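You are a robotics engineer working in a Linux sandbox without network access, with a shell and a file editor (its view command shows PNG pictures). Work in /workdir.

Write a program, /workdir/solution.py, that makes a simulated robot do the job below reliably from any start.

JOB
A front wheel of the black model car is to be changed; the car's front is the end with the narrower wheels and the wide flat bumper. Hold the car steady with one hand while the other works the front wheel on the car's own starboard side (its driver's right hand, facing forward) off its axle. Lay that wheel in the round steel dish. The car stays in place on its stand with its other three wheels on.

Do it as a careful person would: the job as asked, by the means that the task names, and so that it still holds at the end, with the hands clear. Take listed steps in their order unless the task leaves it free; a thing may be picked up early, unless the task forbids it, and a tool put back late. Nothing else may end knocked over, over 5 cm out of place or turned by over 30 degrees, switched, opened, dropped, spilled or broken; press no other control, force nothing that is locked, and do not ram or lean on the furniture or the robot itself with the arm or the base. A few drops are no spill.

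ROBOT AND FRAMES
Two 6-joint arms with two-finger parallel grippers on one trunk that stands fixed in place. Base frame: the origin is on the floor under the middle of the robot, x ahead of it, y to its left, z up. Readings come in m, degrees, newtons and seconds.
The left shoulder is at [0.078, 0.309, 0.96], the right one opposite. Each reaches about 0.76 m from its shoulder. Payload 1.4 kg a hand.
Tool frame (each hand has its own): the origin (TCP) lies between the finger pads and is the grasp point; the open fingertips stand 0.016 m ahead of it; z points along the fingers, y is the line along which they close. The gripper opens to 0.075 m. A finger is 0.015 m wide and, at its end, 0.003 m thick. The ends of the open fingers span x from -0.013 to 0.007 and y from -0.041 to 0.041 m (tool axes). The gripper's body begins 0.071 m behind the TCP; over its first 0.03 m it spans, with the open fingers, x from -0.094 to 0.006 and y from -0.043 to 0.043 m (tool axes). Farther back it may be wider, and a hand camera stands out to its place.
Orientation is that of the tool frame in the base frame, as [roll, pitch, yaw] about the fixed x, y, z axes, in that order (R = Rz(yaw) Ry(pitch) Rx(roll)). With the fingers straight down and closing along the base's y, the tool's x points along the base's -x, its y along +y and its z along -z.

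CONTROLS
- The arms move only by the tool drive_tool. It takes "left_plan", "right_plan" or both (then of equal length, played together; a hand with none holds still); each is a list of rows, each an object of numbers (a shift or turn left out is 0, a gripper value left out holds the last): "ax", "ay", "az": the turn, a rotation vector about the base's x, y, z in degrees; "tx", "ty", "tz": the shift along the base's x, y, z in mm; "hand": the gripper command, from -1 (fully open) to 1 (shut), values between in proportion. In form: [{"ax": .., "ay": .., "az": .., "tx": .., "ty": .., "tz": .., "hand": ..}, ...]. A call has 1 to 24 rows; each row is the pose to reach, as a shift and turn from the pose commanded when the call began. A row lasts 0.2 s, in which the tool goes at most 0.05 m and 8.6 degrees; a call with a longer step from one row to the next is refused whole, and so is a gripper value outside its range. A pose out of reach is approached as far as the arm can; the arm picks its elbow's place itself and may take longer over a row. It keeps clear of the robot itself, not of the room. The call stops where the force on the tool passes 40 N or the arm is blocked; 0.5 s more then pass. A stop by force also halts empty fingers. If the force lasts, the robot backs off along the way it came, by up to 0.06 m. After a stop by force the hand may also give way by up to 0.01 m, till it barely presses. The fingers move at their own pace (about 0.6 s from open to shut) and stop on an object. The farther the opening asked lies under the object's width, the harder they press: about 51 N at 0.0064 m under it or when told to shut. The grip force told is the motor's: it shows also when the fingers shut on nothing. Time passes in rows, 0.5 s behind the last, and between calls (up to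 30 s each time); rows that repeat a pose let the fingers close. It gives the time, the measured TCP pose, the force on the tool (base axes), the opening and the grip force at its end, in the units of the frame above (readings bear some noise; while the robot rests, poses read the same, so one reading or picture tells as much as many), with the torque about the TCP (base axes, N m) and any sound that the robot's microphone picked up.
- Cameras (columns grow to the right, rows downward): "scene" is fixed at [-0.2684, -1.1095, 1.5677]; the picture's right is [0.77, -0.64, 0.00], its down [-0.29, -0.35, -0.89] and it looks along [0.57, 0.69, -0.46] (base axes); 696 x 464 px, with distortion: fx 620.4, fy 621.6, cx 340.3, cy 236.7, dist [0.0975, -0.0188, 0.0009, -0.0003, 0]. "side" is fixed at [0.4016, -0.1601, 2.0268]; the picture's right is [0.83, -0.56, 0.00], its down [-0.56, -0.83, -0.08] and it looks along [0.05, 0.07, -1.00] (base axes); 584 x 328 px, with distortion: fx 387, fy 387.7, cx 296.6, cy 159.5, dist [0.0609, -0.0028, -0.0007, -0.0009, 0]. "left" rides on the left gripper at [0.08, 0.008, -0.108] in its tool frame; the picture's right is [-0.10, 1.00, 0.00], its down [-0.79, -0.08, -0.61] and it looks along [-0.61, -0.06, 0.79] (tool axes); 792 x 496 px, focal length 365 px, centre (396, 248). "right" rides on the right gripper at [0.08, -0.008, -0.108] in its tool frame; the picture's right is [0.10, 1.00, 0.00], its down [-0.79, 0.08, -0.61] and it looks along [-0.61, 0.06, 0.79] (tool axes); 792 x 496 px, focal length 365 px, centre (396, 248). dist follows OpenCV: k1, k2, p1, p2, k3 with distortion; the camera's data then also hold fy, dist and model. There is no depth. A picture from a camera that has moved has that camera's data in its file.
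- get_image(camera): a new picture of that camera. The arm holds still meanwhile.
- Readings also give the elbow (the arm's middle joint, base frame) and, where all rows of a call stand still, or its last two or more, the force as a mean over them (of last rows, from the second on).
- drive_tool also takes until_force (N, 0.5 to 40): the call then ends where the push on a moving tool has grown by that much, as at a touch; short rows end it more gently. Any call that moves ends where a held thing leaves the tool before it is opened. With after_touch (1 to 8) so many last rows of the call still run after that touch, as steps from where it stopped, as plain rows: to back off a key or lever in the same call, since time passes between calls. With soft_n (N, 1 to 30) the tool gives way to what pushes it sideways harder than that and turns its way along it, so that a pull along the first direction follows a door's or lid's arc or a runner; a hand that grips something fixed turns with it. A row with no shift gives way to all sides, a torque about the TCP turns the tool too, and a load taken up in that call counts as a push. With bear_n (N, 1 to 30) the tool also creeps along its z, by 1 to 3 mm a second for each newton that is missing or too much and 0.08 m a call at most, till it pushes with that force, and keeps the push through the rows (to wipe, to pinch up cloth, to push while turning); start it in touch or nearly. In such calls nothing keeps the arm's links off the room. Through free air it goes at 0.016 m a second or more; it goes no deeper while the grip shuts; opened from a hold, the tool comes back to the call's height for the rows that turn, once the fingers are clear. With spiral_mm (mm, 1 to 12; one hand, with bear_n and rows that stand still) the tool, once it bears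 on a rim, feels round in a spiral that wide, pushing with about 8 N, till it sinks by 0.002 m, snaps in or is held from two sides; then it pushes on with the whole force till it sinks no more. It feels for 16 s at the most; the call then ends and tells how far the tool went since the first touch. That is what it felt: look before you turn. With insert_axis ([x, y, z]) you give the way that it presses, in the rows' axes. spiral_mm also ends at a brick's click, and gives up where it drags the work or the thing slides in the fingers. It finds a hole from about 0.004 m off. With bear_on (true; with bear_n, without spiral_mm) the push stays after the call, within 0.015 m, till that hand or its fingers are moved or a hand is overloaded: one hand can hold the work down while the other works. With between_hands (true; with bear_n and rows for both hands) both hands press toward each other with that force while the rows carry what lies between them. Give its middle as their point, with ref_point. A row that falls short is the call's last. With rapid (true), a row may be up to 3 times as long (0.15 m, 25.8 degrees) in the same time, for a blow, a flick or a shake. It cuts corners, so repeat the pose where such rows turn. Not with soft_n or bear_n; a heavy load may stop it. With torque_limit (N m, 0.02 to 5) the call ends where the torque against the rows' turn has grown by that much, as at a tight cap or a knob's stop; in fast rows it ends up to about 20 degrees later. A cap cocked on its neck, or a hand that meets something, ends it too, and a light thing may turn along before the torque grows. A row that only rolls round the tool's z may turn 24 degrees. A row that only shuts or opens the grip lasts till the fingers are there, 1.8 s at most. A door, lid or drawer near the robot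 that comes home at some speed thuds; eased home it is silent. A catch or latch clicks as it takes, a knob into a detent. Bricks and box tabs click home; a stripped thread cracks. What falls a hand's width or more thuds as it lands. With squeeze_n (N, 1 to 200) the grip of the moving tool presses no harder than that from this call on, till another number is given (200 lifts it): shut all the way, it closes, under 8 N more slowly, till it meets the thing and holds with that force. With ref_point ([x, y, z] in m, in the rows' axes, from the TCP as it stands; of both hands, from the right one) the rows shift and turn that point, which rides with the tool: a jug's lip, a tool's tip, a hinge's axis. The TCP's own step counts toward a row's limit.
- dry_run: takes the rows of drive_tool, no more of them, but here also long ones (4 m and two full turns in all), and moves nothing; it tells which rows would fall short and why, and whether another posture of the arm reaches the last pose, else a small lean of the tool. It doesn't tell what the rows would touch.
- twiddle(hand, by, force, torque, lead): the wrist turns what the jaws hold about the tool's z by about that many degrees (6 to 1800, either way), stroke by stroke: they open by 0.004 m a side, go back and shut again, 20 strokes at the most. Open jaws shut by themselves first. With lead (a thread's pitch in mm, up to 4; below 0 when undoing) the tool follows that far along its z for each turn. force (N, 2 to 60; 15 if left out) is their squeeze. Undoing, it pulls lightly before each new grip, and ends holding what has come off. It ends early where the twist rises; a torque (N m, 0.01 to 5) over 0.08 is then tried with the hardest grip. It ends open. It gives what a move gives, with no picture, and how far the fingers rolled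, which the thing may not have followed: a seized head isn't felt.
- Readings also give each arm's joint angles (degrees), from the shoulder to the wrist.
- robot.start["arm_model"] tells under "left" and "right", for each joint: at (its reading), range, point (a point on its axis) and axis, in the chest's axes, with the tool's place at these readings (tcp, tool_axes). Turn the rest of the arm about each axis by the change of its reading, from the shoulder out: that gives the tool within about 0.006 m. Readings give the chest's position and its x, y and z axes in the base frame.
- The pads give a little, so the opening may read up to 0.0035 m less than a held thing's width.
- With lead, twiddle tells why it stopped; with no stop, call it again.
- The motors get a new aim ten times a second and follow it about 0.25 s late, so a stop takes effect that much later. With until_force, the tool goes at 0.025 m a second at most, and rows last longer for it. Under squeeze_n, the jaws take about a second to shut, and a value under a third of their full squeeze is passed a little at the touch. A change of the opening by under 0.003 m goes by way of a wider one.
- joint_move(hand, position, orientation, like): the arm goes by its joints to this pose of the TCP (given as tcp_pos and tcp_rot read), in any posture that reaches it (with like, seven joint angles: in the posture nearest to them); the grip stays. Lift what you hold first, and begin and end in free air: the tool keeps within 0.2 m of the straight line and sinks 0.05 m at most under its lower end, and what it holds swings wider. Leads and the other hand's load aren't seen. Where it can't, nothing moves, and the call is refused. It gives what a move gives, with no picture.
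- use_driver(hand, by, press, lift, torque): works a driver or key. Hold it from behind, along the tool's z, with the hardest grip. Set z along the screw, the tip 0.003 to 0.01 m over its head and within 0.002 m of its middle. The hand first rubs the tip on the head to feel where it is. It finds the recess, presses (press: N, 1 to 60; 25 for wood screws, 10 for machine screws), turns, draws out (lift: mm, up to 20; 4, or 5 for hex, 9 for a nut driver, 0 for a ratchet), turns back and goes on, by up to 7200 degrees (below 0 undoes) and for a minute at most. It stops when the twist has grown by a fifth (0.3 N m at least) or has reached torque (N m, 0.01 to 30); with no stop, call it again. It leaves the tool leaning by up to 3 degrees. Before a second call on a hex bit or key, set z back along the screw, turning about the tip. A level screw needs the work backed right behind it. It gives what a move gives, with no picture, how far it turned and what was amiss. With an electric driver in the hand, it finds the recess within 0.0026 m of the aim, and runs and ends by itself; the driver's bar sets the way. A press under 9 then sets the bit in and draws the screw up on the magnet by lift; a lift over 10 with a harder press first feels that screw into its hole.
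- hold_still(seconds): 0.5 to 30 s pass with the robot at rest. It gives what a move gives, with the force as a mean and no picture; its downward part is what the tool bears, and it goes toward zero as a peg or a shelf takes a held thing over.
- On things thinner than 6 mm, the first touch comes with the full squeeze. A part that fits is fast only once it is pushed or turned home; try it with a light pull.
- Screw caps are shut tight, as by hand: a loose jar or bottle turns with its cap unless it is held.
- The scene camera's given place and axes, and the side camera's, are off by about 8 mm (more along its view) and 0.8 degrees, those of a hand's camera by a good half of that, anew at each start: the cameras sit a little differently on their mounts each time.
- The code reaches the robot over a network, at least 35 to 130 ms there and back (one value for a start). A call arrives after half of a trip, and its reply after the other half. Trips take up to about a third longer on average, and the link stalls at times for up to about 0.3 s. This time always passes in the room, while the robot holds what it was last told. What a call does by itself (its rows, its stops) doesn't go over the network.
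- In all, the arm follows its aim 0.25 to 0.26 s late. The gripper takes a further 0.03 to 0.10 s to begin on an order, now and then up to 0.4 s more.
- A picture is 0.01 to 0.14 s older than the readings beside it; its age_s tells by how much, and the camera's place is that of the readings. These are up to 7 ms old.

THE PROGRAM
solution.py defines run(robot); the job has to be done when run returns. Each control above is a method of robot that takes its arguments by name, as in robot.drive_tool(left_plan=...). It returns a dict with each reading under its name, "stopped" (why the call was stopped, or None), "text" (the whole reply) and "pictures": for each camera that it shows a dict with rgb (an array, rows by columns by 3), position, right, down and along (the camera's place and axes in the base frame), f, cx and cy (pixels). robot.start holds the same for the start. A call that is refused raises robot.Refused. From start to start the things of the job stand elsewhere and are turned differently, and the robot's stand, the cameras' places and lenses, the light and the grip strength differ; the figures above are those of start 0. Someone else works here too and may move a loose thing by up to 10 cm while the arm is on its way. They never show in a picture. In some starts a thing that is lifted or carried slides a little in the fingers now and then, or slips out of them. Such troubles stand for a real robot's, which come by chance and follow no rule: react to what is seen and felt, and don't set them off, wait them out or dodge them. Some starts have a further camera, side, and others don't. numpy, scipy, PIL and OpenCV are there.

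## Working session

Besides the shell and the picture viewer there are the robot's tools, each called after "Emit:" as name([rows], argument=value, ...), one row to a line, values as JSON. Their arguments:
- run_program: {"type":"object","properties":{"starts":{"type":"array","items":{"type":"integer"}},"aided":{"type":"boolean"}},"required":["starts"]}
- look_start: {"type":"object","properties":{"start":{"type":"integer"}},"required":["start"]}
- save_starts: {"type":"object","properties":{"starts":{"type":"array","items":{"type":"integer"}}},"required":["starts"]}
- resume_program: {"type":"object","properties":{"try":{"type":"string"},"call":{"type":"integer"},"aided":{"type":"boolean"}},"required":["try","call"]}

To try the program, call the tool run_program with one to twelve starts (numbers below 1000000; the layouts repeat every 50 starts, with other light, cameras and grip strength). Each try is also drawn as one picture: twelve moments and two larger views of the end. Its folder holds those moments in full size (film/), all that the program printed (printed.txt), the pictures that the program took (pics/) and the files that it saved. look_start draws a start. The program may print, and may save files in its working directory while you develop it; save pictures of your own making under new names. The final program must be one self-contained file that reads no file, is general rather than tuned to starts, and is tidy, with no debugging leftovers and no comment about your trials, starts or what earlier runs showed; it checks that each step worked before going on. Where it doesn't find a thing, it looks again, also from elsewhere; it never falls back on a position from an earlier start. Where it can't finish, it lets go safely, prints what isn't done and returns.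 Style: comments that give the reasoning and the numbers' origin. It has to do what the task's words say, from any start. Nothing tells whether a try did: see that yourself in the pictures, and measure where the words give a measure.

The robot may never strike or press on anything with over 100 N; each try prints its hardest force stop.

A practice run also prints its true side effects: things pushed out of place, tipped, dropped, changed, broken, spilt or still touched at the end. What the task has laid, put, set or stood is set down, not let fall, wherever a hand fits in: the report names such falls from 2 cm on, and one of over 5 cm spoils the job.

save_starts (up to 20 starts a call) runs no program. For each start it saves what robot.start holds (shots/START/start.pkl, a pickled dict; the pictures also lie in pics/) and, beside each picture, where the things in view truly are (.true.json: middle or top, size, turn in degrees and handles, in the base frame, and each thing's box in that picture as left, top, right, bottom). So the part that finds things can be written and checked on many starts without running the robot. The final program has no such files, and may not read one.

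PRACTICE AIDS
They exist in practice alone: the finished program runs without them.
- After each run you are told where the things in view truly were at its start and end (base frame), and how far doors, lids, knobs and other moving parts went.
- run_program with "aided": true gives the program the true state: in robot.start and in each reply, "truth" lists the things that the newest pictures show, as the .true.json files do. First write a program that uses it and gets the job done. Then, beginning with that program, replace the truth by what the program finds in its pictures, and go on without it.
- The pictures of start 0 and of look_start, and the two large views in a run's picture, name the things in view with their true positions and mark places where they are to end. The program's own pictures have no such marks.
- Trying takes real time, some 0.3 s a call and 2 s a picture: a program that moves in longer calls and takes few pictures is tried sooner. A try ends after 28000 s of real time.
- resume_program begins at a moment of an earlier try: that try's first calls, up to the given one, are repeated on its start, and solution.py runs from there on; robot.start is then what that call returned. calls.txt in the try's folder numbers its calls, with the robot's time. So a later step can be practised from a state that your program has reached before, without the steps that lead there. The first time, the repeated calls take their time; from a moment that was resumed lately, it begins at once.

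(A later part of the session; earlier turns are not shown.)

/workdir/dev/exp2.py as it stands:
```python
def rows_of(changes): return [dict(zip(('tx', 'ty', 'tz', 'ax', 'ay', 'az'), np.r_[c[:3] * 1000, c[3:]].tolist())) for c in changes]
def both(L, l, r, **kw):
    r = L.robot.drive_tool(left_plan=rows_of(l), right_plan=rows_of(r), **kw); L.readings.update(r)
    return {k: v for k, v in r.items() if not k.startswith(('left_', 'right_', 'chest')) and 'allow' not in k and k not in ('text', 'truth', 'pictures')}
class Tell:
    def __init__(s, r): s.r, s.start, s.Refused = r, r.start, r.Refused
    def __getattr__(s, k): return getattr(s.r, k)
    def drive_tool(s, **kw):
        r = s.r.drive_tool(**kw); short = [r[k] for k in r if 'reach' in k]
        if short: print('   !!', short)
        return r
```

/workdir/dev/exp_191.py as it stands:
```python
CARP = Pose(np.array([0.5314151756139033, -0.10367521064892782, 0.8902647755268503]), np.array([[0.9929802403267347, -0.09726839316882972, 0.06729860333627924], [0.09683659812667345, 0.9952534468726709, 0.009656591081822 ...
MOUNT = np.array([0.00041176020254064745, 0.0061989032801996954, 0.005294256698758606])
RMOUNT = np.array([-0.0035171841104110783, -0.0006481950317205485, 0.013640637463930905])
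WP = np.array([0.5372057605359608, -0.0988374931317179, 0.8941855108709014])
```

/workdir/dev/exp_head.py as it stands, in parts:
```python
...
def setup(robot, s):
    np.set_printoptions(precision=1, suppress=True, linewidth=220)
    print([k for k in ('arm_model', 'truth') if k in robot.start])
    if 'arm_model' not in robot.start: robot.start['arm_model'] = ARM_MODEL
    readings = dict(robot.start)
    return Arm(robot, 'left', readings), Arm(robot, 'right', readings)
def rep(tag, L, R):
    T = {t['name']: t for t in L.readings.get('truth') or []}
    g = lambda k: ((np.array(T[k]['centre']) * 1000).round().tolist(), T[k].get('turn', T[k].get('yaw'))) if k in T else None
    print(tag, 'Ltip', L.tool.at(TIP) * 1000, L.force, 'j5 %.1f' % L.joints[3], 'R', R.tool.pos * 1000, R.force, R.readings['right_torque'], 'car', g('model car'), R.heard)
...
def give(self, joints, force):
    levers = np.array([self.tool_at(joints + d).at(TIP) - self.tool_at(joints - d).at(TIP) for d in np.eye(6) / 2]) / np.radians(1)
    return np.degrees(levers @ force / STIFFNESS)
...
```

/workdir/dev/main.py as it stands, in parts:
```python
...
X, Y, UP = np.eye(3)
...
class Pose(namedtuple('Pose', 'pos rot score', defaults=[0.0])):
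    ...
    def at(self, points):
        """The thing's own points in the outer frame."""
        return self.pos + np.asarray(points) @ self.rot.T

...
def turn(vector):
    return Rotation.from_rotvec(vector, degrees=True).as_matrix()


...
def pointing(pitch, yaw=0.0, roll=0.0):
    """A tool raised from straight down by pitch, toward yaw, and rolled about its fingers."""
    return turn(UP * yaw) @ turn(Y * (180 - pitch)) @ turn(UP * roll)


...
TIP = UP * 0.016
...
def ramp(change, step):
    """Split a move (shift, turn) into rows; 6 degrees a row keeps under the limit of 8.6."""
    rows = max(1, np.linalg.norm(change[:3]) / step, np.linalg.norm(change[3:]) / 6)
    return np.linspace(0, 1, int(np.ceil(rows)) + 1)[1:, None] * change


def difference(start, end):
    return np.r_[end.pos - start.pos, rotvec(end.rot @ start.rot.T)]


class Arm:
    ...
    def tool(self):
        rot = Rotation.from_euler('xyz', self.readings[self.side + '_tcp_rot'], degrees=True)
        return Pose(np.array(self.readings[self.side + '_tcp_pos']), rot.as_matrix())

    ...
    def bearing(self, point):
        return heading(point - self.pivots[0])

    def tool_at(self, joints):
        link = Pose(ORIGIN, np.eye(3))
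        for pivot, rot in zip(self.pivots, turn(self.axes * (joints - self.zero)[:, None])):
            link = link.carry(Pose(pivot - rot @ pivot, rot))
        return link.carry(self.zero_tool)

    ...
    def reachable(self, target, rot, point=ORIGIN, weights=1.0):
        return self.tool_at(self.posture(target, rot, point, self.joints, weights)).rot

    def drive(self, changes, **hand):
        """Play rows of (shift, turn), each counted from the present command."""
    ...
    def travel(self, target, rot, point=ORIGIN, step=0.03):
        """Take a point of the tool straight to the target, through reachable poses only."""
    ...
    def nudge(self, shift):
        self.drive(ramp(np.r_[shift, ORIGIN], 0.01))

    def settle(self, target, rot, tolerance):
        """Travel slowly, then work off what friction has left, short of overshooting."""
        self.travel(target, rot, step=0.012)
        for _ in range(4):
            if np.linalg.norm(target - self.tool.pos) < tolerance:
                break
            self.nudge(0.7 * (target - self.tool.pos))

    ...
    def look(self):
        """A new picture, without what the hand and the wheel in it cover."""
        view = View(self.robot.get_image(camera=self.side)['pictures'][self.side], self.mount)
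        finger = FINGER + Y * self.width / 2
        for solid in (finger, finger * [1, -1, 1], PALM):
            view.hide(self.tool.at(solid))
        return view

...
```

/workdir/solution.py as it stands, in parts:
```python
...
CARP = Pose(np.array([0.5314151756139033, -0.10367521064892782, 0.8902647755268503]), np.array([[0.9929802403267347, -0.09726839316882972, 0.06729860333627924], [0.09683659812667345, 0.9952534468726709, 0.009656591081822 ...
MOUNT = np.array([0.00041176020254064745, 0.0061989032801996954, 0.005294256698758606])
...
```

Emit:
resume_program(try="020_start191", call=22)

```text
start 191: the program ran to its end; ended at 36 s after 48 calls; force stops 0; side effects: none; picture: runs/029_start191/film.png
truly, at the start (base frame, m): model car middle [0.634, 0.019, 0.936], turned -90.0 degrees; right front axle middle [0.522, -0.098, 0.896], turned to -0.0 degrees (shut 0.0, open 360.0); steel parts dish middle [0.655, -0.466, 0.871], turned 108.0 degrees; right rear axle middle [0.508, 0.194, 0.901], turned to -0.0 degrees (shut 0.0, open 360.0); rear wheel middle [0.512, 0.194, 0.901], turned -86.0 degrees; right rear battery strap middle [0.543, 0.083, 0.896], turned -90.0 degrees; pack A connector middle [0.543, 0.034, 0.907], turned to -0.0 degrees (shut 0.0, open 40.0); spur gear middle [0.568, 0.151, 0.906], turned to 0.0 degrees (shut 0.0, open 360.0); battery pack middle [0.538, 0.048, 0.9], turned -87.0 degrees; pinion gear middle [0.573, 0.118, 0.91], turned to -0.0 degrees (shut 0.0, open 360.0); right battery plug middle [0.544, 0.01, 0.907], turned 3.0 degrees; front wheel middle [0.528, -0.097, 0.896], turned -86.0 degrees; red battery lead middle [0.544, -0.021, 0.908]; right front battery strap middle [0.549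, -0.01, 0.895], turned -90.0 degrees; right steering knuckle middle [0.534, -0.097, 0.896], turned to 0.0 degrees (shut -14.0, open 14.0); black battery lead middle [0.55, -0.021, 0.909]
truly, at the end (base frame, m): model car middle [0.634, 0.019, 0.936], turned -90.0 degrees; right front axle middle [0.522, -0.098, 0.896], turned to -0.0 degrees (shut 0.0, open 360.0); steel parts dish middle [0.655, -0.466, 0.871], turned 108.0 degrees; front wheel middle [0.528, -0.097, 0.896], turned -86.0 degrees; right steering knuckle middle [0.534, -0.097, 0.896], turned to 0.0 degrees (shut -14.0, open 14.0); car power switch middle [0.59, -0.013, 0.915], slid to 0.0 (shut 0.0, open 0.004); black battery lead middle [0.55, -0.021, 0.909]; red battery lead middle [0.544, -0.021, 0.908]; right front battery strap middle [0.549, -0.01, 0.895], turned -90.0 degrees; right battery plug middle [0.544, 0.01, 0.907], turned 3.0 degrees; right body post middle [0.585, -0.145, 0.909], turned to -0.0 degrees (shut -90.0, open 90.0); body clip middle [0.581, -0.146, 0.914], turned -65.0 degrees; pack A connector middle [0.543, 0.034, 0.907], turned to -0.0 degrees (shut 0.0, open 40.0); car stand middle [0.622, 0.018, 0.863], turned -90.0 degrees; battery pack middle [0.538, 0.048, 0.9], turned -87.0 degrees; left body post middle [0.676, -0.141, 0.909], turned to -0.0 degrees (shut -90.0, open 90.0)
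truly, parts that move: right front axle turns from 0 (shut) to 360 (open) degrees: -0 at the start, -0 to -0 on the way, -0 at the end; right rear axle turns from 0 (shut) to 360 (open) degrees: -0 at the start, -0 to -0 on the way, -0 at the end; pack A connector turns from 0 (shut) to 40 (open) degrees: -0 at the start, -0 to -0 on the way, -0 at the end; spur gear turns from 0 (shut) to 360 (open) degrees: 0 at the start, 0 to 0 on the way, 0 at the end; pinion gear turns from 0 (shut) to 360 (open) degrees: -0 at the start, -0 to -0 on the way, -0 at the end; right steering knuckle turns from -14 (shut) to 14 (open) degrees: 0 at the start, 0 to 0 on the way, 0 at the end; car power switch slides from 0 (shut) to 4 (open) mm: 0 at the start, 0 to 0 on the way, 0 at the end; right body post turns from -90 (shut) to 90 (open) degrees: -0 at the start, -0 to -0 on the way, -0 at the end
['arm_model']
deck (0.096, 0.025, 0.021) 53 76/24 l20 | 76/35 l22 | 76/45 l20 | 76/55 l20 | 76/70 l22 | 76/90 r-4shoulder) | 84/24 l20 | 84/35 l22 | 84/45 l20 | 84/55 l20 | 84/70 l22 r-4shoulder) | 84/90 r-4shoulder)
deck (0.085, 0.03, 0.021) 48 76/24 l22 | 76/35 l22 | 76/45 l22 | 76/55 l22 | 76/70 l24 | 76/90 r-4shoulder) | 84/24 l22 | 84/35 l22 | 84/45 l22 | 84/55 l22 | 84/70 l24 r-4shoulder) | 84/90 r-4shoulder)
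deck (0.075, 0.03, 0.021) 48 76/24 l20 | 76/35 l22 | 76/45 l22 | 76/55 l22 | 76/70 l22 | 76/90 l24 r-4shoulder) | 84/24 l22 | 84/35 l22 | 84/45 l22 | 84/55 l22 | 84/70 l24 r-4shoulder) | 84/90 l24 r-4shoulder)
pit (0.052, 0.028, 0.007) 53 76/24 l10 | 76/35 l22 | 76/45 l22 | 76/55 l28 | 76/70 l28 | 76/90 l28 r-4shoulder) | 84/24 l16 | 84/35 l22 | 84/45 l20 | 84/55 l26 | 84/70 l28 r-4shoulder) | 84/90 l28 r-4shoulder)
left hand would fall short: row 17, 18, 19 (row 17: the arm would meet the other arm; short by 0.006 m and 1.0 degrees; another posture of the arm reaches the last pose)
right hand would fall short: row 1, 2, 3, 4, 5, 6, 7, 8, 9, 10, 11, 12, 13, 14, 15, 16, 17, 18, 19, 20 (row 1: joint 4 at its end
```

```bash
cd /workdir; ls runs/028_start191/film runs/028_start191/pics; python - <<'EOF'
import cv2
im=cv2.imread('/workdir/runs/028_start191/film.png'); print(im.shape)
h=im.shape[0]; cv2.imwrite('/workdir/pics/m1.png',im[int(h*0.55):])
EOF
```

```text
runs/028_start191/film:
00_49s.png
01_49s.png
02_55s.png
03_55s.png
04_55s.png
05_60s.png
06_60s.png
07_66s.png
08_66s.png
09_66s.png
10_66s.png
11_66s.png

runs/028_start191/pics:
060_left.json
060_left.png
063_left.json
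063_left.png
068_left.json
068_left.png
(1000, 1280, 3)
```

View /workdir/pics/m1.png

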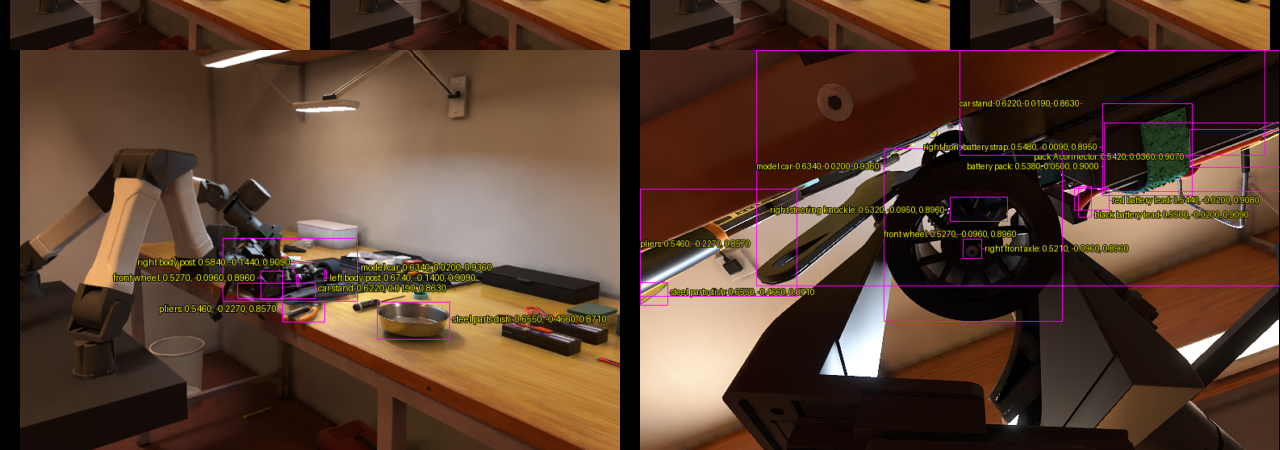

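```bash
cd /workdir; cat > dev/exp1.py <<'EOF'
def run(robot):
    L, R = setup(robot, 41); car = CARP
    where = lambda: ((L.tool.at(TIP) - car.pos) @ car.rot * 1000).round(1)
    level = turn(UP * 3.6); axle = level @ X; q = L.joints
    lean = lambda f: difference(L.tool_at(q), L.tool_at(q + give(L, q, f)))
    home = R.tool
    L.drive(ramp(-lean(-UP * 5), 0.02)); L.nudge(UP * 0.022); print('up', where())
    for s in (-1, -1, -1, 1, 1, 1, 0.6):
        R.nudge(axle * 0.005 * s); rep('free', L, R)
    spot = car.at([0.086, 0.031, 0.021]); rot = L.reachable(spot + UP * 0.015, pointing(24, L.bearing(spot), 47), TIP)
    for N, slant in ((14, 0.15), (17, 0.15), (20, 0.15)):
        L.travel(spot + UP * 0.012, rot, TIP, 0.01); L.travel(spot - UP * 0.004, rot, TIP, 0.005); q = L.joints
        rep('touch %s' % where(), L, R)
        d = lean(level @ [slant, -0.1, -1] * N); print(N, give(L, q, level @ [slant, -0.1, -1] * N), d * [1000, 1000, 1000, 1, 1, 1])
        i = np.arange(1, 25)
        push = np.interp(i, [0, 6, 19, 24], [0, 1, 1, 0]); pull = np.interp(i, [7, 12, 15, 18], [0, 1, 1, 0.5])
        ex = both(L, push[:, None] * d, pull[:, None] * np.r_[-axle * 0.03, 0, 0, 0]); print(ex)
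        rep('end %s' % where(), L, R)
        if 'heard' in ex: break
        L.nudge(UP * 0.02); R.settle(home.pos, home.rot, 0.002)
EOF
cat dev/main.py dev/exp_head.py dev/exp_191.py dev/exp2.py dev/exp1.py > solution.py
```

```text
(no output)
```

Emit:
resume_program(try="020_start191", call=43, aided=true)

```text
start 191: the program ran to its end; ended at 92 s after 35 calls; force stops 0; side effects: wheel front right is still touched; picture: runs/030_start191/film.png
truly, at the start (base frame, m): model car middle [0.634, 0.019, 0.936], turned -90.0 degrees; right front axle middle [0.522, -0.098, 0.896], turned to -0.0 degrees (shut 0.0, open 360.0); steel parts dish middle [0.655, -0.466, 0.871], turned 108.0 degrees; right rear axle middle [0.508, 0.194, 0.901], turned to -0.0 degrees (shut 0.0, open 360.0); rear wheel middle [0.512, 0.194, 0.901], turned -86.0 degrees; right rear battery strap middle [0.543, 0.083, 0.896], turned -90.0 degrees; pack A connector middle [0.543, 0.034, 0.907], turned to -0.0 degrees (shut 0.0, open 40.0); spur gear middle [0.568, 0.151, 0.906], turned to 0.0 degrees (shut 0.0, open 360.0); battery pack middle [0.538, 0.048, 0.9], turned -87.0 degrees; pinion gear middle [0.573, 0.118, 0.91], turned to -0.0 degrees (shut 0.0, open 360.0); right battery plug middle [0.544, 0.01, 0.907], turned 3.0 degrees; front wheel middle [0.528, -0.097, 0.896], turned -86.0 degrees; red battery lead middle [0.544, -0.021, 0.908]; right front battery strap middle [0.549, -0.01, 0.895], turned -90.0 degrees; right steering knuckle middle [0.534, -0.097, 0.896], turned to 0.0 degrees (shut -14.0, open 14.0); black battery lead middle [0.55, -0.021, 0.909]
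truly, at the end (base frame, m): model car middle [0.638, 0.014, 0.936], turned -90.0 degrees; right front axle middle [0.525, -0.102, 0.896], turned to -1.9 degrees (shut 0.0, open 360.0); steel parts dish middle [0.655, -0.466, 0.871], turned 108.0 degrees; front wheel middle [0.531, -0.102, 0.896], turned -85.0 degrees; right steering knuckle middle [0.536, -0.101, 0.896], turned to 1.6 degrees (shut -14.0, open 14.0); car power switch middle [0.593, -0.018, 0.915], slid to -0.0 (shut 0.0, open 0.004); black battery lead middle [0.554, -0.026, 0.909]; red battery lead middle [0.548, -0.026, 0.908]; right front battery strap middle [0.552, -0.015, 0.895], turned -90.0 degrees; right body post middle [0.588, -0.15, 0.909], turned to -0.0 degrees (shut -90.0, open 90.0); right battery plug middle [0.548, 0.005, 0.907], turned 3.0 degrees; pack A connector middle [0.546, 0.03, 0.907], turned to -0.0 degrees (shut 0.0, open 40.0); car stand middle [0.623, 0.019, 0.863], turned -90.0 degrees; battery pack middle [0.542, 0.044, 0.9], turned -87.0 degrees; left body post middle [0.679, -0.146, 0.909], turned to 0.0 degrees (shut -90.0, open 90.0); left front battery strap middle [0.715, 0.0, 0.895], turned -90.0 degrees
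truly, parts that move: right front axle turns from 0 (shut) to 360 (open) degrees: -0 at the start, -3.2 to -0 on the way, -1.9 at the end; right rear axle turns from 0 (shut) to 360 (open) degrees: -0 at the start, -0 to -0 on the way, -0 at the end; pack A connector turns from 0 (shut) to 40 (open) degrees: -0 at the start, -0 to -0 on the way, -0 at the end; spur gear turns from 0 (shut) to 360 (open) degrees: 0 at the start, 0 to 0 on the way, 0 at the end; pinion gear turns from 0 (shut) to 360 (open) degrees: -0 at the start, -0 to -0 on the way, -0 at the end; right steering knuckle turns from -14 (shut) to 14 (open) degrees: 0 at the start, 0 to 9 on the way, 1.6 at the end; car power switch slides from 0 (shut) to 4 (open) mm: 0 at the start, 0 to 0 on the way, -0 at the end; right body post turns from -90 (shut) to 90 (open) degrees: -0 at the start, -0 to -0 on the way, -0 at the end
, -90.0) 
free Ltip [628.  -71.2 916.8] [-1.   0.4  0.9] j5 36.4 R [518.8 -97.5 895.1] [6.9 3.6 0.1] [-0.1, 0.29, -0.08] car ([632.0, 18.0, 936.0], -92.0) 
free Ltip [627.9 -71.2 916.8] [-1.1  1.4 -0.5] j5 36.4 R [519.  -97.8 894.8] [ 1.   0.8 -0.2] [0.01, 0.04, -0.03] car ([631.0, 18.0, 936.0], -92.0) 
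free Ltip [627.9 -71.2 916.8] [-0.8  1.1 -0.8] j5 36.4 R [519.8 -99.1 894.7] [-5.5 -2.9  1.3] [0.11, -0.08, 0.0] car ([631.0, 18.0, 936.0], -92.0) 
free Ltip [627.9 -71.2 916.7] [-0.9  1.1 -0.8] j5 36.4 R [ 524.2 -100.5  894.7] [-7.3 -2.5  1.2] [0.18, -0.34, 0.05] car ([634.0, 18.0, 936.0], -91.0) 
free Ltip [627.9 -71.3 916.7] [-1.5  0.6 -0.9] j5 36.4 R [ 526.4 -100.8  894.7] [-7.  -3.4  1.7] [0.14, -0.24, 0.02] car ([635.0, 19.0, 936.0], -90.0) 
touch [83.2 31.1 22.3] Ltip [612.5 -64.5 906.8] [ 2.1 -1.9 -0.4] j5 32.0 R [ 526.5 -100.7  894.8] [-7.2 -2.8  1.5] [0.08, -0.13, -0.05] car ([635.0, 19.0, 936.0], -90.0) 
14 [-0.1  6.3  3.8 10.2 -1.9  1.5] [ -55.2   33.6 -112.6   10.1   17.9    0.2]
{'stopped': None, 't': 66.0}
end [83.6 31.7 21.6] Ltip [612.8 -63.8 906.1] [-11.1   7.2  -1.2] j5 32.2 R [509.2 -97.9 894.4] [-9.6 -4.1  2. ] [0.13, -0.16, 0.07] car ([626.0, 14.0, 936.0], -95.0) 
touch [86.2 29.7 22.6] Ltip [615.7 -65.6 906.9] [ 9.4 -6.9  2. ] j5 29.5 R [ 528. -101.  895.] [-1.2 -2.8  2. ] [0.01, 0.02, 0.04] car ([637.0, 16.0, 936.0], -90.0) 
17 [-0.1  7.7  4.7 13.  -2.3  1.9] [ -71.3   43.7 -136.5   12.6   22.3    0.3]
{'stopped': None, 't': 78.7}
end [90.8 28.8 21.5] Ltip [620.2 -66.  905.5] [-10.2   7.1  -1.3] j5 27.7 R [505.2 -97.  894.4] [-7.2 -3.1  0.6] [0.05, -0.1, 0.05] car ([625.0, 11.0, 936.0], -96.0) 
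touch [86.3 30.6 21.7] Ltip [615.6 -64.7 906. ] [-3.8  1.5  0.5] j5 30.2 R [ 527.3 -101.5  895. ] [-4.3 -3.2  1. ] [0.03, -0.1, 0.05] car ([638.0, 14.0, 936.0], -90.0) 
20 [-0.1  9.1  5.5 15.1 -2.7  2.2] [ -86.4   53.1 -154.8   14.6   26.     0.5]
{'stopped': 'stopped in row 6 (left hand): the arm was blocked (hand on something outside); the commanded pose is now the measured one', 't': 88.1, 'left hand out of reach, approached as far as the arm can': 'row 5 (row 5: the arm would meet the other arm; short by 0.006 m and 1.0 degrees)', 'stops so far': 1, 'stopped in row 6 (left hand)': 'the arm was blocked (hand on something outside); the commanded pose is now the measured one'}
end [91.7 28.2 23. ] Ltip [621.3 -66.5 906.9] [ 1.2 -1.1  0.2] j5 25.6 R [ 527.9 -102.8  895.3] [ 0.  -0.1  0. ] [-0.02, 0.12, 0.09] car ([638.0, 14.0, 936.0], -90.0)
```

```bash
cd /workdir; for r in 019_start104 019_start133 019_start52 019_start63 019_start75 020_start97 020_start191; do echo $r; grep -E " l (touch_deck/(travel|press)|press_deck|withdraw/back_out/press)" runs/$r/notes.txt | grep -v "#" | sed -n 3,7p | cut -c1-190 | sed 's/w0.0000//; s/touch_deck.//'; done; head -8 runs/030_start191/printed.txt | cut -c1-200
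```

```text
019_start104
36.9 l travel d[18, -13, -30] -> [0.6231, -0.0166, 0.9315] F[4.2, -2.8, 1.7]  q[33, 60, 0, 37, 39, 91, -52] 
38.6 l travel d[-5, 4, -20] -> [0.6226, -0.0146, 0.9214] F[-1.3, 0.4, 1.1]  q[32, 59, 0, 40, 37, 91, -53] 
40.2 l press_deck/press d[-21, 10, -45] -> [0.6208, -0.0159, 0.9192] F[-7.4, 5.0, 5.0]  q[33, 59, 0, 41, 37, 91, -53] 
50.3 l press_deck/press d[-10, 18, -56] -> [0.6225, -0.0134, 0.917] F[-8.8, 3.5, 14.1]  q[32, 60, 0, 40, 38, 91, -53] 
57.6 l withdraw/back_out/press d[30, -28, 101] -> [0.6261, -0.0158, 0.9214] F[-2.4, 1.2, 0.1]  q[33, 60, 0, 40, 37, 91, -53] 
019_start133
38.5 l travel d[15, -10, -31] -> [0.6234, 0.0386, 0.9267] F[1.8, -2.3, 0.4]  q[28, 58, 0, 39, 45, 91, -52] 
40.0 l travel d[-2, 0, -16] -> [0.6252, 0.0367, 0.9192] F[-8.5, 4.5, -0.5]  q[28, 58, 0, 40, 44, 91, -52] 
41.5 l press_deck/press d[-20, 8, -40] -> [0.6244, 0.037, 0.9184] F[4.1, -3.2, 8.0]  q[28, 59, 0, 39, 45, 91, -52] 
49.3 l press_deck/press d[-4, 8, -49] -> [0.6249, 0.0378, 0.916] F[-10.9, 3.6, 15.9]  q[28, 58, 0, 40, 44, 91, -52] 
55.7 l withdraw/back_out/press d[25, -16, 89] -> [0.6279, 0.0364, 0.919] F[-6.3, 4.2, -1.1]  q[28, 58, 0, 41, 42, 91, -52] 
019_start52
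40.4 l travel d[17, -10, -37] -> [0.526, -0.0648, 0.9365] F[2.7, -2.6, 2.2]  q[42, 56, 0, 36, 56, 91, -51] 
42.2 l travel d[-5, 4, -21] -> [0.5257, -0.0638, 0.9243] F[-6.4, 5.2, -0.6]  q[42, 56, 0, 41, 52, 91, -52] 
43.6 l press_deck/press d[-16, 10, -33] -> [0.5246, -0.0641, 0.9228] F[3.4, -2.9, 10.3]  q[42, 56, 0, 40, 53, 91, -51] 
57.3 l press_deck/press d[11, 14, -42] -> [0.5262, -0.063, 0.9209] F[-4.7, -0.2, 18.0]  q[42, 56, 0, 40, 53, 92, -51] 
64.3 l withdraw/back_out/press d[5, -24, 75] -> [0.5266, -0.0639, 0.9244] F[0.3, -1.0, 1.7]  q[42, 55, 0, 42, 51, 91, -51] 
019_start63
35.8 l travel d[14, 0, -30] -> [0.5734, 0.0267, 0.9456] F[-0.2, 1.2, 0.0]  q[32, 52, 0, 44, 53, 91, -52] 
37.2 l travel d[-3, 0, -18] -> [0.5724, 0.0269, 0.9338] F[6.0, -3.6, 4.5]  q[32, 49, 0, 50, 48, 91, -52] 
38.5 l press_deck/press d[-18, 8, -34] -> [0.5718, 0.0269, 0.9316] F[-2.4, 1.6, 6.3]  q[32, 50, 0, 50, 48, 90, -52] 
47.0 l press_deck/press d[5, 4, -40] -> [0.5729, 0.0272, 0.9287] F[-7.1, 1.3, 16.1]  q[32, 50, 0, 51, 47, 90, -52] 
53.3 l withdraw/back_out/press d[13, -12, 74] -> [0.5732, 0.0268, 0.9336] F[-9.9, 5.8, -2.7]  q[32, 49, 0, 50, 47, 91, -52] 
019_start75
36.7 l travel d[7, -7, -37] -> [0.5233, 0.0248, 0.9457] F[0.4, 0.4, 2.5]  q[35, 48, 0, 46, 61, 92, -49] 
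38.4 l travel d[-2, 3, -23] -> [0.5232, 0.0262, 0.9312] F[5.2, -4.5, 8.6]  q[35, 46, 0, 53, 56, 93, -48] 
39.5 l press_deck/press d[-14, 6, -26] -> [0.5222, 0.0257, 0.9297] F[-0.6, 0.6, 9.3]  q[35, 46, 0, 54, 55, 93, -48] 
49.1 l press_deck/press d[15, 0, -32] -> [0.5245, 0.0273, 0.9277] F[-11.1, 6.3, 15.6]  q[35, 47, 0, 54, 55, 93, -48] 
55.5 l withdraw/back_out/press d[-1, -6, 59] -> [0.525, 0.0266, 0.931] F[-1.2, 0.7, 3.7]  q[35, 46, 0, 54, 54, 93, -48] 
020_start97
36.5 l travel d[12, -14, -32] -> [0.6166, -0.0149, 0.9376] F[-7.3, 3.8, -1.4]  q[33, 57, 0, 41, 38, 91, -52] 
37.9 l travel d[-1, -2, -19] -> [0.6197, -0.0178, 0.9275] F[5.1, -2.9, 4.0]  q[33, 56, 0, 46, 32, 92, -52] 
39.5 l press_deck/press d[-21, 11, -46] -> [0.6189, -0.0182, 0.9254] F[3.0, -2.8, 8.3]  q[33, 56, 0, 46, 33, 91, -52] 
58.8 l press_deck/press d[-7, 8, -28] -> [0.6204, -0.0166, 0.9236] F[-8.0, 4.6, 8.9]  q[33, 57, 0, 45, 34, 92, -52] 
66.5 l withdraw/back_out/press d[28, -19, 75] -> [0.6221, -0.0187, 0.9274] F[-1.5, -0.5, -0.2]  q[33, 56, 0, 47, 31, 92, -52] 
020_start191
35.4 l travel d[8, -15, -28] -> [0.6152, -0.0621, 0.9247] F[-4.5, 4.0, 0.4]  q[36, 61, 0, 39, 32, 91, -52] 
36.8 l travel d[1, -1, -17] -> [0.6179, -0.0651, 0.9161] F[-2.2, 1.8, 1.2]  q[37, 62, 0, 40, 30, 92, -52] 
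38.4 l press_deck/press d[-21, 13, -50] -> [0.6197, -0.0671, 0.9142] F[1.5, -1.3, 7.2]  q[37, 62, 0, 39, 29, 92, -52] 
51.9 l press_deck/press d[-3, 9, -21] -> [0.625, -0.0666, 0.9132] F[3.7, -2.6, 9.3]  q[36, 63, 0, 39, 29, 92, -52] 
67.1 l withdraw/back_out/press d[24, -21, 71] -> [0.6248, -0.0682, 0.9153] F[-6.8, 3.9, -0.3]  q[37, 63, 0, 39, 28, 92, -52] 
['arm_model', 'truth']
up [97.3 22.9 33.2]
free Ltip [628.  -71.1 916.8] [-0.5  0.5  0.2] j5 36.4 R [525.2 -99.  895.3] [3.9 1.5 0.4] [-0.04, 0.06, -0.07] car ([635.0, 19.0, 936.0], -90.0) 
free Ltip [628.  -71.2 916.8] [-1.4  1.4  0. ] j5 36.4 R [523.1 -98.1 895.3] [7.8 3.  0.2] [-0.09, 0.21, -0.1] car ([634.0, 19.0, 936.0], -90.0) 
free Ltip [628.  -71.2 916.8] [-1.   0.4  0.9] j5 36.4 R [518.8 -97.5 895.1] [6.9 3.6 0.1] [-0.1, 0.29, -0.08] car ([632.0, 18.0, 936.0], -92.0) 
free Ltip [627.9 -71.2 916.8] [-1.1  1.4 -0.5] j5 36.4 R [519.  -97.8 894.8] [ 1.   0.8 -0.2] [0.01, 0.04, -0.03] car ([631.0, 18.0, 936.0], -92.0) 
free Ltip [627.9 -71.2 916.8] [-0.8  1.1 -0.8] j5 36.4 R [519.8 -99.1 894.7] [-5.5 -2.9  1.3] [0.11, -0.08, 0.0] car ([631.0, 18.0, 936.0], -92.0) 
free Ltip [627.9 -71.2 916.7] [-0.9  1.1 -0.8] j5 36.4 R [ 524.2 -100.5  894.7] [-7.3 -2.5  1.2] [0.18, -0.34, 0.05] car ([634.0, 18.0, 936.0], -91.0) 
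```

```bash
cd /workdir; cat > dev/exp1.py <<'EOF'
def run(robot):
    robot = Tell(robot)
    L, R = setup(robot, 41); car = CARP
    where = lambda: ((L.tool.at(TIP) - car.pos) @ car.rot * 1000).round(1)
    level = turn(UP * 3.6); axle = level @ X; q = L.joints
    lean = lambda f: difference(L.tool_at(q), L.tool_at(q + give(L, q, f)))
    L.drive(ramp(-lean(-UP * 5), 0.02)); L.nudge(UP * 0.022)
    for x, y, roll, low in ((0.09, 0.028, 53, 40), (0.09, 0.028, 53, 28), (0.08, 0.028, 40, 40), (0.078, 0.028, 28, 40), (0.074, 0.028, 35, 30)):
        L.low[2] = low
        spot = car.at([x, y, 0.021]); rot = L.reachable(spot + UP * 0.01, pointing(24, L.bearing(spot), roll), TIP)
        L.travel(spot + UP * 0.012, rot, TIP, 0.01); L.travel(spot - UP * 0.004, rot, TIP, 0.005); q = L.joints
        print(x, y, roll, low, 'touch', where(), 'pitch', round(np.degrees(np.arccos(-L.tool.rot[2, 2]))), q, R.readings['right_torque'])
        d0 = np.zeros(6)
        try:
            for slant in (0.2, 0.4, 0.6, 0.8):
                d = lean(turn(UP * -36) @ [slant, 0, -1] * 6); L.drive(ramp(d - d0, 0.012)); d0 = d
                print('   ', slant, where(), L.force, R.force)
            L.drive(ramp(-d0, 0.02))
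        except Setback as why: print(why)
        L.nudge(UP * 0.02)
EOF
cat dev/main.py dev/exp_head.py dev/exp_191.py dev/exp2.py dev/exp1.py > solution.py
```

```text
(no output)
```

Emit:
resume_program(try="020_start191", call=43)

```text
start 191: the program ran to its end; ended at 95 s after 42 calls; force stops 0; side effects: wheel front right is still touched; picture: runs/031_start191/film.png
truly, at the start (base frame, m): model car middle [0.634, 0.019, 0.936], turned -90.0 degrees; right front axle middle [0.522, -0.098, 0.896], turned to -0.0 degrees (shut 0.0, open 360.0); steel parts dish middle [0.655, -0.466, 0.871], turned 108.0 degrees; right rear axle middle [0.508, 0.194, 0.901], turned to -0.0 degrees (shut 0.0, open 360.0); rear wheel middle [0.512, 0.194, 0.901], turned -86.0 degrees; right rear battery strap middle [0.543, 0.083, 0.896], turned -90.0 degrees; pack A connector middle [0.543, 0.034, 0.907], turned to -0.0 degrees (shut 0.0, open 40.0); spur gear middle [0.568, 0.151, 0.906], turned to 0.0 degrees (shut 0.0, open 360.0); battery pack middle [0.538, 0.048, 0.9], turned -87.0 degrees; pinion gear middle [0.573, 0.118, 0.91], turned to -0.0 degrees (shut 0.0, open 360.0); right battery plug middle [0.544, 0.01, 0.907], turned 3.0 degrees; front wheel middle [0.528, -0.097, 0.896], turned -86.0 degrees; red battery lead middle [0.544, -0.021, 0.908]; right front battery strap middle [0.549, -0.01, 0.895], turned -90.0 degrees; right steering knuckle middle [0.534, -0.097, 0.896], turned to 0.0 degrees (shut -14.0, open 14.0); black battery lead middle [0.55, -0.021, 0.909]
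truly, at the end (base frame, m): model car middle [0.636, 0.019, 0.936], turned -90.0 degrees; right front axle middle [0.524, -0.099, 0.896], turned to -2.6 degrees (shut 0.0, open 360.0); steel parts dish middle [0.655, -0.466, 0.871], turned 108.0 degrees; front wheel middle [0.53, -0.098, 0.896], turned -84.0 degrees; right steering knuckle middle [0.536, -0.097, 0.896], turned to 2.5 degrees (shut -14.0, open 14.0); car power switch middle [0.591, -0.013, 0.915], slid to 0.0 (shut 0.0, open 0.004); black battery lead middle [0.552, -0.021, 0.909]; red battery lead middle [0.546, -0.022, 0.908]; right front battery strap middle [0.55, -0.011, 0.895], turned -90.0 degrees; right body post middle [0.588, -0.145, 0.909], turned to -0.0 degrees (shut -90.0, open 90.0); right battery plug middle [0.546, 0.009, 0.907], turned 4.0 degrees; pack A connector middle [0.544, 0.034, 0.907], turned to -0.0 degrees (shut 0.0, open 40.0); car stand middle [0.623, 0.018, 0.863], turned -90.0 degrees; left body post middle [0.678, -0.141, 0.909], turned to 0.0 degrees (shut -90.0, open 90.0); battery pack middle [0.539, 0.048, 0.9], turned -86.0 degrees; pliers middle [0.546, -0.227, 0.857], turned -153.0 degrees
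truly, parts that move: right front axle turns from 0 (shut) to 360 (open) degrees: -0 at the start, -2.8 to -0 on the way, -2.6 at the end; right rear axle turns from 0 (shut) to 360 (open) degrees: -0 at the start, -0 to -0 on the way, -0 at the end; pack A connector turns from 0 (shut) to 40 (open) degrees: -0 at the start, -0 to -0 on the way, -0 at the end; spur gear turns from 0 (shut) to 360 (open) degrees: 0 at the start, 0 to 0 on the way, 0 at the end; pinion gear turns from 0 (shut) to 360 (open) degrees: -0 at the start, -0 to -0 on the way, -0 at the end; right steering knuckle turns from -14 (shut) to 14 (open) degrees: 0 at the start, 0 to 2.8 on the way, 2.5 at the end; car power switch slides from 0 (shut) to 4 (open) mm: 0 at the start, 0 to 0 on the way, 0 at the end; right body post turns from -90 (shut) to 90 (open) degrees: -0 at the start, -0 to -0 on the way, -0 at the end
['arm_model']
0.09 0.028 53 40 touch [89.  27.3 21.6] pitch 47 [ 36.4  59.2  43.5  30.5  90.  -53.7] [0.02, -0.09, -0.02]
    0.2 [86.8 27.9 20.1] [ 2.5 -2.9  5.9] [-3.2 -1.2  0.8]
    0.4 [89.5 24.9 19.9] [-2.1  1.9  5.1] [-2.8 -1.2  0.8]
    0.6 [90.3 22.7 20. ] [-5.9  4.7  3.1] [-3.8 -1.1  0.9]
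    0.8 [89.8 20.4 20.7] [0.8 0.  3.6] [-4. -1.  1.]
0.09 0.028 53 28 touch [91.5 27.6 22.4] pitch 45 [ 36.4  63.7  33.5  37.7  90.8 -52.8] [0.04, -0.09, -0.02]
    0.2 [94.3 24.4 20.3] [-3.8  2.1  5.4] [-3.  -0.5 -0.4]
    0.4 [98.3 20.2 20.6] [-7.1  5.5  5. ] [-2.5 -1.2 -0.1]
    0.6 [99.9 19.3 20.7] [-4.1  3.3  4.2] [-2.6 -0.8  0.6]
    0.8 [101.1  18.2  20.8] [-5.9  4.1  3.7] [-2.6 -0.5  0.8]
0.08 0.028 40 40 touch [79.9 27.2 21.6] pitch 47 [ 36.3  59.1  41.9  32.4  90.1 -39.9] [0.09, -0.1, -0.06]
    0.2 [82.2 23.8 20.2] [ 1.  -1.   7.2] [-2.3 -0.2  1.2]
    0.4 [84.9 20.2 20.2] [-6.1  4.3  3.2] [-2.1 -1.   0.2]
    0.6 [87.6 17.6 20.6] [-2.1  1.7  5.3] [-2.5 -1.3  1.1]
    0.8 [87.1 16.4 20.8] [-5.5  3.9  4.1] [-2.1 -1.7  0.9]
0.078 0.028 28 40 touch [76.8 26.2 23.1] pitch 48 [ 35.9  58.   43.6  30.5  90.2 -28.1] [0.02, -0.07, -0.05]
    0.2 [75.8 27.1 20.8] [ 1.8 -2.6  5.7] [-2.3 -0.3 -0.6]
    0.4 [76.  26.8 20.8] [-6.2  5.   3.1] [-2.5 -1.4  0.7]
    0.6 [76.2 26.7 20.9] [-10.4   6.6   2.2] [-1.6 -0.7  1.2]
    0.8 [76.2 26.2 21.3] [ 0.8 -0.6  5.6] [-1.8 -0.5  0.8]
0.074 0.028 35 30 touch [74.2 29.  21.6] pitch 44 [ 36.4  61.2  36.3  38.1  90.6 -35.2] [0.08, -0.13, 0.02]
    0.2 [73.9 29.9 19.7] [ 1.4 -1.1  9.9] [-0.9 -1.3 -0.6]
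    0.4 [73.4 28.8 19.8] [-6.1  5.8  7.7] [-0.5 -0.1  0.3]
    0.6 [73.9 28.7 20. ] [-9.3  6.6  5.4] [-0.8 -0.8  0.1]
    0.8 [74.2 28.2 20.4] [-3.2  3.2  8.9] [-0.8 -1.  -1. ]
```

```bash
cd /workdir; head -c 900 runs/031_start191/printed.txt
```

```text
['arm_model']
0.09 0.028 53 40 touch [89.  27.3 21.6] pitch 47 [ 36.4  59.2  43.5  30.5  90.  -53.7] [0.02, -0.09, -0.02]
    0.2 [86.8 27.9 20.1] [ 2.5 -2.9  5.9] [-3.2 -1.2  0.8]
    0.4 [89.5 24.9 19.9] [-2.1  1.9  5.1] [-2.8 -1.2  0.8]
    0.6 [90.3 22.7 20. ] [-5.9  4.7  3.1] [-3.8 -1.1  0.9]
    0.8 [89.8 20.4 20.7] [0.8 0.  3.6] [-4. -1.  1.]
0.09 0.028 53 28 touch [91.5 27.6 22.4] pitch 45 [ 36.4  63.7  33.5  37.7  90.8 -52.8] [0.04, -0.09, -0.02]
    0.2 [94.3 24.4 20.3] [-3.8  2.1  5.4] [-3.  -0.5 -0.4]
    0.4 [98.3 20.2 20.6] [-7.1  5.5  5. ] [-2.5 -1.2 -0.1]
    0.6 [99.9 19.3 20.7] [-4.1  3.3  4.2] [-2.6 -0.8  0.6]
    0.8 [101.1  18.2  20.8] [-5.9  4.1  3.7] [-2.6 -0.5  0.8]
0.08 0.028 40 40 touch [79.9 27.2 21.6] pitch 47 [ 36.3  59.1  41.9  32.4  90.1 -39.9] [0.09, -0.1, -0.06]
    0.2 [82.2 23.8 20.2] [ 1.  -1.   7.2] [-2.3 -0.2  1.2]
    0.4 [84.9 20.2 20.2] [-6.1  4.3
```

```bash
cd /workdir; cat > dev/exp1.py <<'EOF'
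def run(robot):
    robot = Tell(robot)
    L, R = setup(robot, 41); car = CARP; L.mount = MOUNT
    where = lambda: ((L.tool.at(TIP) - car.pos) @ car.rot * 1000).round(1)
    level = turn(UP * 3.6); axle = level @ X; q = L.joints
    lean = lambda f: difference(L.tool_at(q), L.tool_at(q + give(L, q, f)))
    L.drive(ramp(-lean(-UP * 5), 0.02)); L.nudge(UP * 0.022)
    for k, (x, y, roll, low) in enumerate(((0.074, 0.028, 44, 36), (0.094, 0.025, 36, 36), (0.094, 0.025, 28, 36), (0.094, 0.025, 20, 36), (0.086, 0.028, 28, 36))):
        L.low[2] = low
        spot = car.at([x, y, 0.021]); rot = L.reachable(spot + UP * 0.01, pointing(24, L.bearing(spot), roll), TIP)
        L.travel(spot + UP * 0.012, rot, TIP, 0.01); L.travel(spot - UP * 0.004, rot, TIP, 0.005); q = L.joints
        print(x, y, roll, low, 'touch', where(), 'pitch', round(np.degrees(np.arccos(-L.tool.rot[2, 2]))), q, R.readings['right_torque'], 'cam', (L.tool.at([0.08, 0.008, -0.108]) - car.pos) @ car.rot * 1000)
        d0 = np.zeros(6)
        try:
            for slant, N in ((0.2, 6), (0.5, 6), (0.8, 6)) + ((0.7, 13),) * (k == 4):
                d = lean(turn(UP * (-36 if N == 6 else -15)) @ [slant, 0, -1] * N); L.drive(ramp(d - d0, 0.012)); d0 = d
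                print('   ', slant, where(), L.force, R.force)
            L.look()
            if k == 4:
                for i in range(6):
                    R.nudge(-axle * 0.005); rep(str(where()), L, R)
                    if R.heard: break
            L.drive(ramp(-d0, 0.02))
        except Setback as why: print(why)
        L.nudge(UP * 0.02)
EOF
cat dev/main.py dev/exp_head.py dev/exp_191.py dev/exp2.py dev/exp1.py > solution.py
```

```text
(no output)
```

Emit:
resume_program(try="020_start191", call=43)

```text
start 191: the program ran to its end; ended at 93 s after 41 calls; force stops 0; side effects: wheel front right is still touched; picture: runs/032_start191/film.png
truly, at the start (base frame, m): model car middle [0.634, 0.019, 0.936], turned -90.0 degrees; right front axle middle [0.522, -0.098, 0.896], turned to -0.0 degrees (shut 0.0, open 360.0); steel parts dish middle [0.655, -0.466, 0.871], turned 108.0 degrees; right rear axle middle [0.508, 0.194, 0.901], turned to -0.0 degrees (shut 0.0, open 360.0); rear wheel middle [0.512, 0.194, 0.901], turned -86.0 degrees; right rear battery strap middle [0.543, 0.083, 0.896], turned -90.0 degrees; pack A connector middle [0.543, 0.034, 0.907], turned to -0.0 degrees (shut 0.0, open 40.0); spur gear middle [0.568, 0.151, 0.906], turned to 0.0 degrees (shut 0.0, open 360.0); battery pack middle [0.538, 0.048, 0.9], turned -87.0 degrees; pinion gear middle [0.573, 0.118, 0.91], turned to -0.0 degrees (shut 0.0, open 360.0); right battery plug middle [0.544, 0.01, 0.907], turned 3.0 degrees; front wheel middle [0.528, -0.097, 0.896], turned -86.0 degrees; red battery lead middle [0.544, -0.021, 0.908]; right front battery strap middle [0.549, -0.01, 0.895], turned -90.0 degrees; right steering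 knuckle middle [0.534, -0.097, 0.896], turned to 0.0 degrees (shut -14.0, open 14.0); black battery lead middle [0.55, -0.021, 0.909]
truly, at the end (base frame, m): model car middle [0.635, 0.02, 0.936], turned -90.0 degrees; right front axle middle [0.524, -0.098, 0.896], turned to -2.6 degrees (shut 0.0, open 360.0); steel parts dish middle [0.655, -0.466, 0.871], turned 108.0 degrees; front wheel middle [0.53, -0.097, 0.896], turned -84.0 degrees; right steering knuckle middle [0.535, -0.097, 0.896], turned to 2.7 degrees (shut -14.0, open 14.0); car power switch middle [0.591, -0.013, 0.915], slid to -0.0 (shut 0.0, open 0.004); body clip middle [0.583, -0.146, 0.914], turned -65.0 degrees; black battery lead middle [0.551, -0.021, 0.909]; right body post middle [0.587, -0.145, 0.909], turned to -0.0 degrees (shut -90.0, open 90.0); red battery lead middle [0.545, -0.021, 0.908]; right front battery strap middle [0.55, -0.01, 0.895], turned -90.0 degrees; right battery plug middle [0.545, 0.01, 0.907], turned 4.0 degrees; car stand middle [0.623, 0.018, 0.863], turned -90.0 degrees; left body post middle [0.678, -0.14, 0.909], turned to 0.0 degrees (shut -90.0, open 90.0); pack A connector middle [0.544, 0.034, 0.907], turned to -0.0 degrees (shut 0.0, open 40.0); left steering knuckle middle [0.727, -0.084, 0.896], turned to 2.7 degrees (shut -14.0, open 14.0)
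truly, parts that move: right front axle turns from 0 (shut) to 360 (open) degrees: -0 at the start, -2.8 to -0 on the way, -2.6 at the end; right rear axle turns from 0 (shut) to 360 (open) degrees: -0 at the start, -0 to -0 on the way, -0 at the end; pack A connector turns from 0 (shut) to 40 (open) degrees: -0 at the start, -0 to -0 on the way, -0 at the end; spur gear turns from 0 (shut) to 360 (open) degrees: 0 at the start, 0 to 0 on the way, 0 at the end; pinion gear turns from 0 (shut) to 360 (open) degrees: -0 at the start, -0 to -0 on the way, -0 at the end; right steering knuckle turns from -14 (shut) to 14 (open) degrees: 0 at the start, 0 to 2.8 on the way, 2.7 at the end; car power switch slides from 0 (shut) to 4 (open) mm: 0 at the start, 0 to 0 on the way, -0 at the end; right body post turns from -90 (shut) to 90 (open) degrees: -0 at the start, -0 to -0 on the way, -0 at the end
['arm_model']
0.074 0.028 44 36 touch [73.7 27.4 22.6] pitch 45 [ 36.9  59.5  40.1  35.9  90.3 -44. ] [0.02, -0.13, -0.06] cam [ 19.7 155.9  71.6]
    0.2 [71.  28.7 19.8] [ 5.1 -3.8  7. ] [-2.6 -1.3  0.9]
    0.5 [71.4 28.3 19.6] [-6.3  6.4  4.6] [-2.8 -1.2  0.7]
    0.8 [71.5 27.5 20.5] [ 4.8 -2.1  6.9] [-3.  -0.7  0.6]
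0.094 0.025 36 36 touch [95.4 21.8 23.8] pitch 49 [ 35.6  62.2  37.4  30.9  90.  -36.3] [0.07, -0.11, -0.01] cam [ 28.4 149.8  55.1]
    0.2 [100.6  17.5  21. ] [-8.3  5.9  5.2] [-3.6 -1.2 -0.4]
    0.5 [101.8  15.8  21.1] [-7.5  4.9  5.5] [-2.7 -1.7  1.2]
    0.8 [102.2  15.2  21.3] [-11.7   7.8   5.2] [-2.5 -0.8  0.7]
0.094 0.025 28 36 touch [95.9 23.3 24.9] pitch 51 [ 35.   61.4  39.1  29.1  90.1 -28.3] [0.02, -0.07, -0.01] cam [ 18.3 147.   47.4]
    0.2 [94.3 22.7 22.3] [ 2.7 -1.9  4.5] [-2.7 -1.   0.3]
    0.5 [96.7 22.  22.2] [-6.5  3.   4.5] [-2.5 -1.4  0.9]
    0.8 [96.8 21.1 22.9] [0.4 0.6 4.2] [-2.  -0.5  0.7]
0.094 0.025 20 36 touch [93.7 24.  28.2] pitch 51 [ 34.6  60.9  38.9  29.5  90.  -20. ] [0.06, -0.06, 0.0] cam [  6.5 142.1  45. ]
    0.2 [94.9 23.5 22.5] [ 3.2 -2.1  5.9] [-1.7 -0.6  0. ]
    0.5 [99.1 20.2 22.9] [ 5.8 -5.4  5.2] [-1.6 -0.5  0.8]
    0.8 [101.   17.7  22.9] [-2.3  1.1  3.2] [-2.  -1.3  0.3]
0.086 0.028 28 36 touch [85.2 26.6 23.3] pitch 48 [ 35.4  59.8  40.8  30.9  90.2 -28.4] [0.0, 0.0, -0.04] cam [  9.  150.2  51. ]
    0.2 [83.2 28.  21.5] [0.2 0.1 5.5] [-2.  -0.5  0.2]
    0.5 [85.7 24.7 21.9] [1.7 0.  4.5] [-1.4 -0.3  0.2]
    0.8 [86.4 21.9 22.4] [-4.7  3.3  2. ] [-0.9 -0.7 -0.1]
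the left arm was stopped: stopped in row 5 (left hand): the arm was blocked (hand on something outside); the commanded pose is now the measured one
```

```bash
cd /workdir; head -8 runs/032_start191/printed.txt
```

```text
['arm_model']
0.074 0.028 44 36 touch [73.7 27.4 22.6] pitch 45 [ 36.9  59.5  40.1  35.9  90.3 -44. ] [0.02, -0.13, -0.06] cam [ 19.7 155.9  71.6]
    0.2 [71.  28.7 19.8] [ 5.1 -3.8  7. ] [-2.6 -1.3  0.9]
    0.5 [71.4 28.3 19.6] [-6.3  6.4  4.6] [-2.8 -1.2  0.7]
    0.8 [71.5 27.5 20.5] [ 4.8 -2.1  6.9] [-3.  -0.7  0.6]
0.094 0.025 36 36 touch [95.4 21.8 23.8] pitch 49 [ 35.6  62.2  37.4  30.9  90.  -36.3] [0.07, -0.11, -0.01] cam [ 28.4 149.8  55.1]
    0.2 [100.6  17.5  21. ] [-8.3  5.9  5.2] [-3.6 -1.2 -0.4]
    0.5 [101.8  15.8  21.1] [-7.5  4.9  5.5] [-2.7 -1.7  1.2]
```

```bash
cd /workdir; cat > dev/exp1.py <<'EOF'
def run(robot):
    robot = Tell(robot)
    L, R = setup(robot, 41); car = CARP; L.mount = MOUNT
    where = lambda: ((L.tool.at(TIP) - car.pos) @ car.rot * 1000).round(1)
    level = turn(UP * 3.6); axle = level @ X; q = L.joints
    lean = lambda f: difference(L.tool_at(q), L.tool_at(q + give(L, q, f)))
    L.drive(ramp(-lean(-UP * 5), 0.02)); L.nudge(UP * 0.022)
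    cases = ((0.068, 0.028, 38), (0.074, 0.018, 38), (0.074, 0.037, 38), (0.080, 0.036, 38), (0.081, 0.028, 38), (0.074, 0.028, 38))
    for k, (x, y, roll) in enumerate(cases):
        L.low[2] = 36; last = k == len(cases) - 1
        spot = car.at([x, y, 0.021]); rot = L.reachable(spot + UP * 0.01, pointing(24, L.bearing(spot), roll), TIP)
        L.travel(spot + UP * 0.012, rot, TIP, 0.01); L.travel(spot - UP * 0.004, rot, TIP, 0.005); q = L.joints
        print(x, y, roll, 'touch', where(), 'pitch', round(np.degrees(np.arccos(-L.tool.rot[2, 2]))), q[2].round(), R.readings['right_torque'])
        d0 = np.zeros(6)
        try:
            for f in ([1, -0.5, -5], [7, -2.5, -12]):
                d = lean(level @ f); L.drive(ramp(d - d0, 0.012)); d0 = d
                print('   ', give(L, q, level @ f)[[1, 3]], where(), L.force, R.force)
            if last:
                L.look()
                for i in range(6):
                    R.nudge(-axle * 0.005); print(where(), L.force, R.tool.pos * 1000, R.force, R.heard)
                    if R.heard: break
            L.drive(ramp(-d0, 0.02))
        except Setback as why: print('blocked', where())
        L.nudge(UP * 0.02)
EOF
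cat dev/main.py dev/exp_head.py dev/exp_191.py dev/exp2.py dev/exp1.py > solution.py
```

```text
(no output)
```

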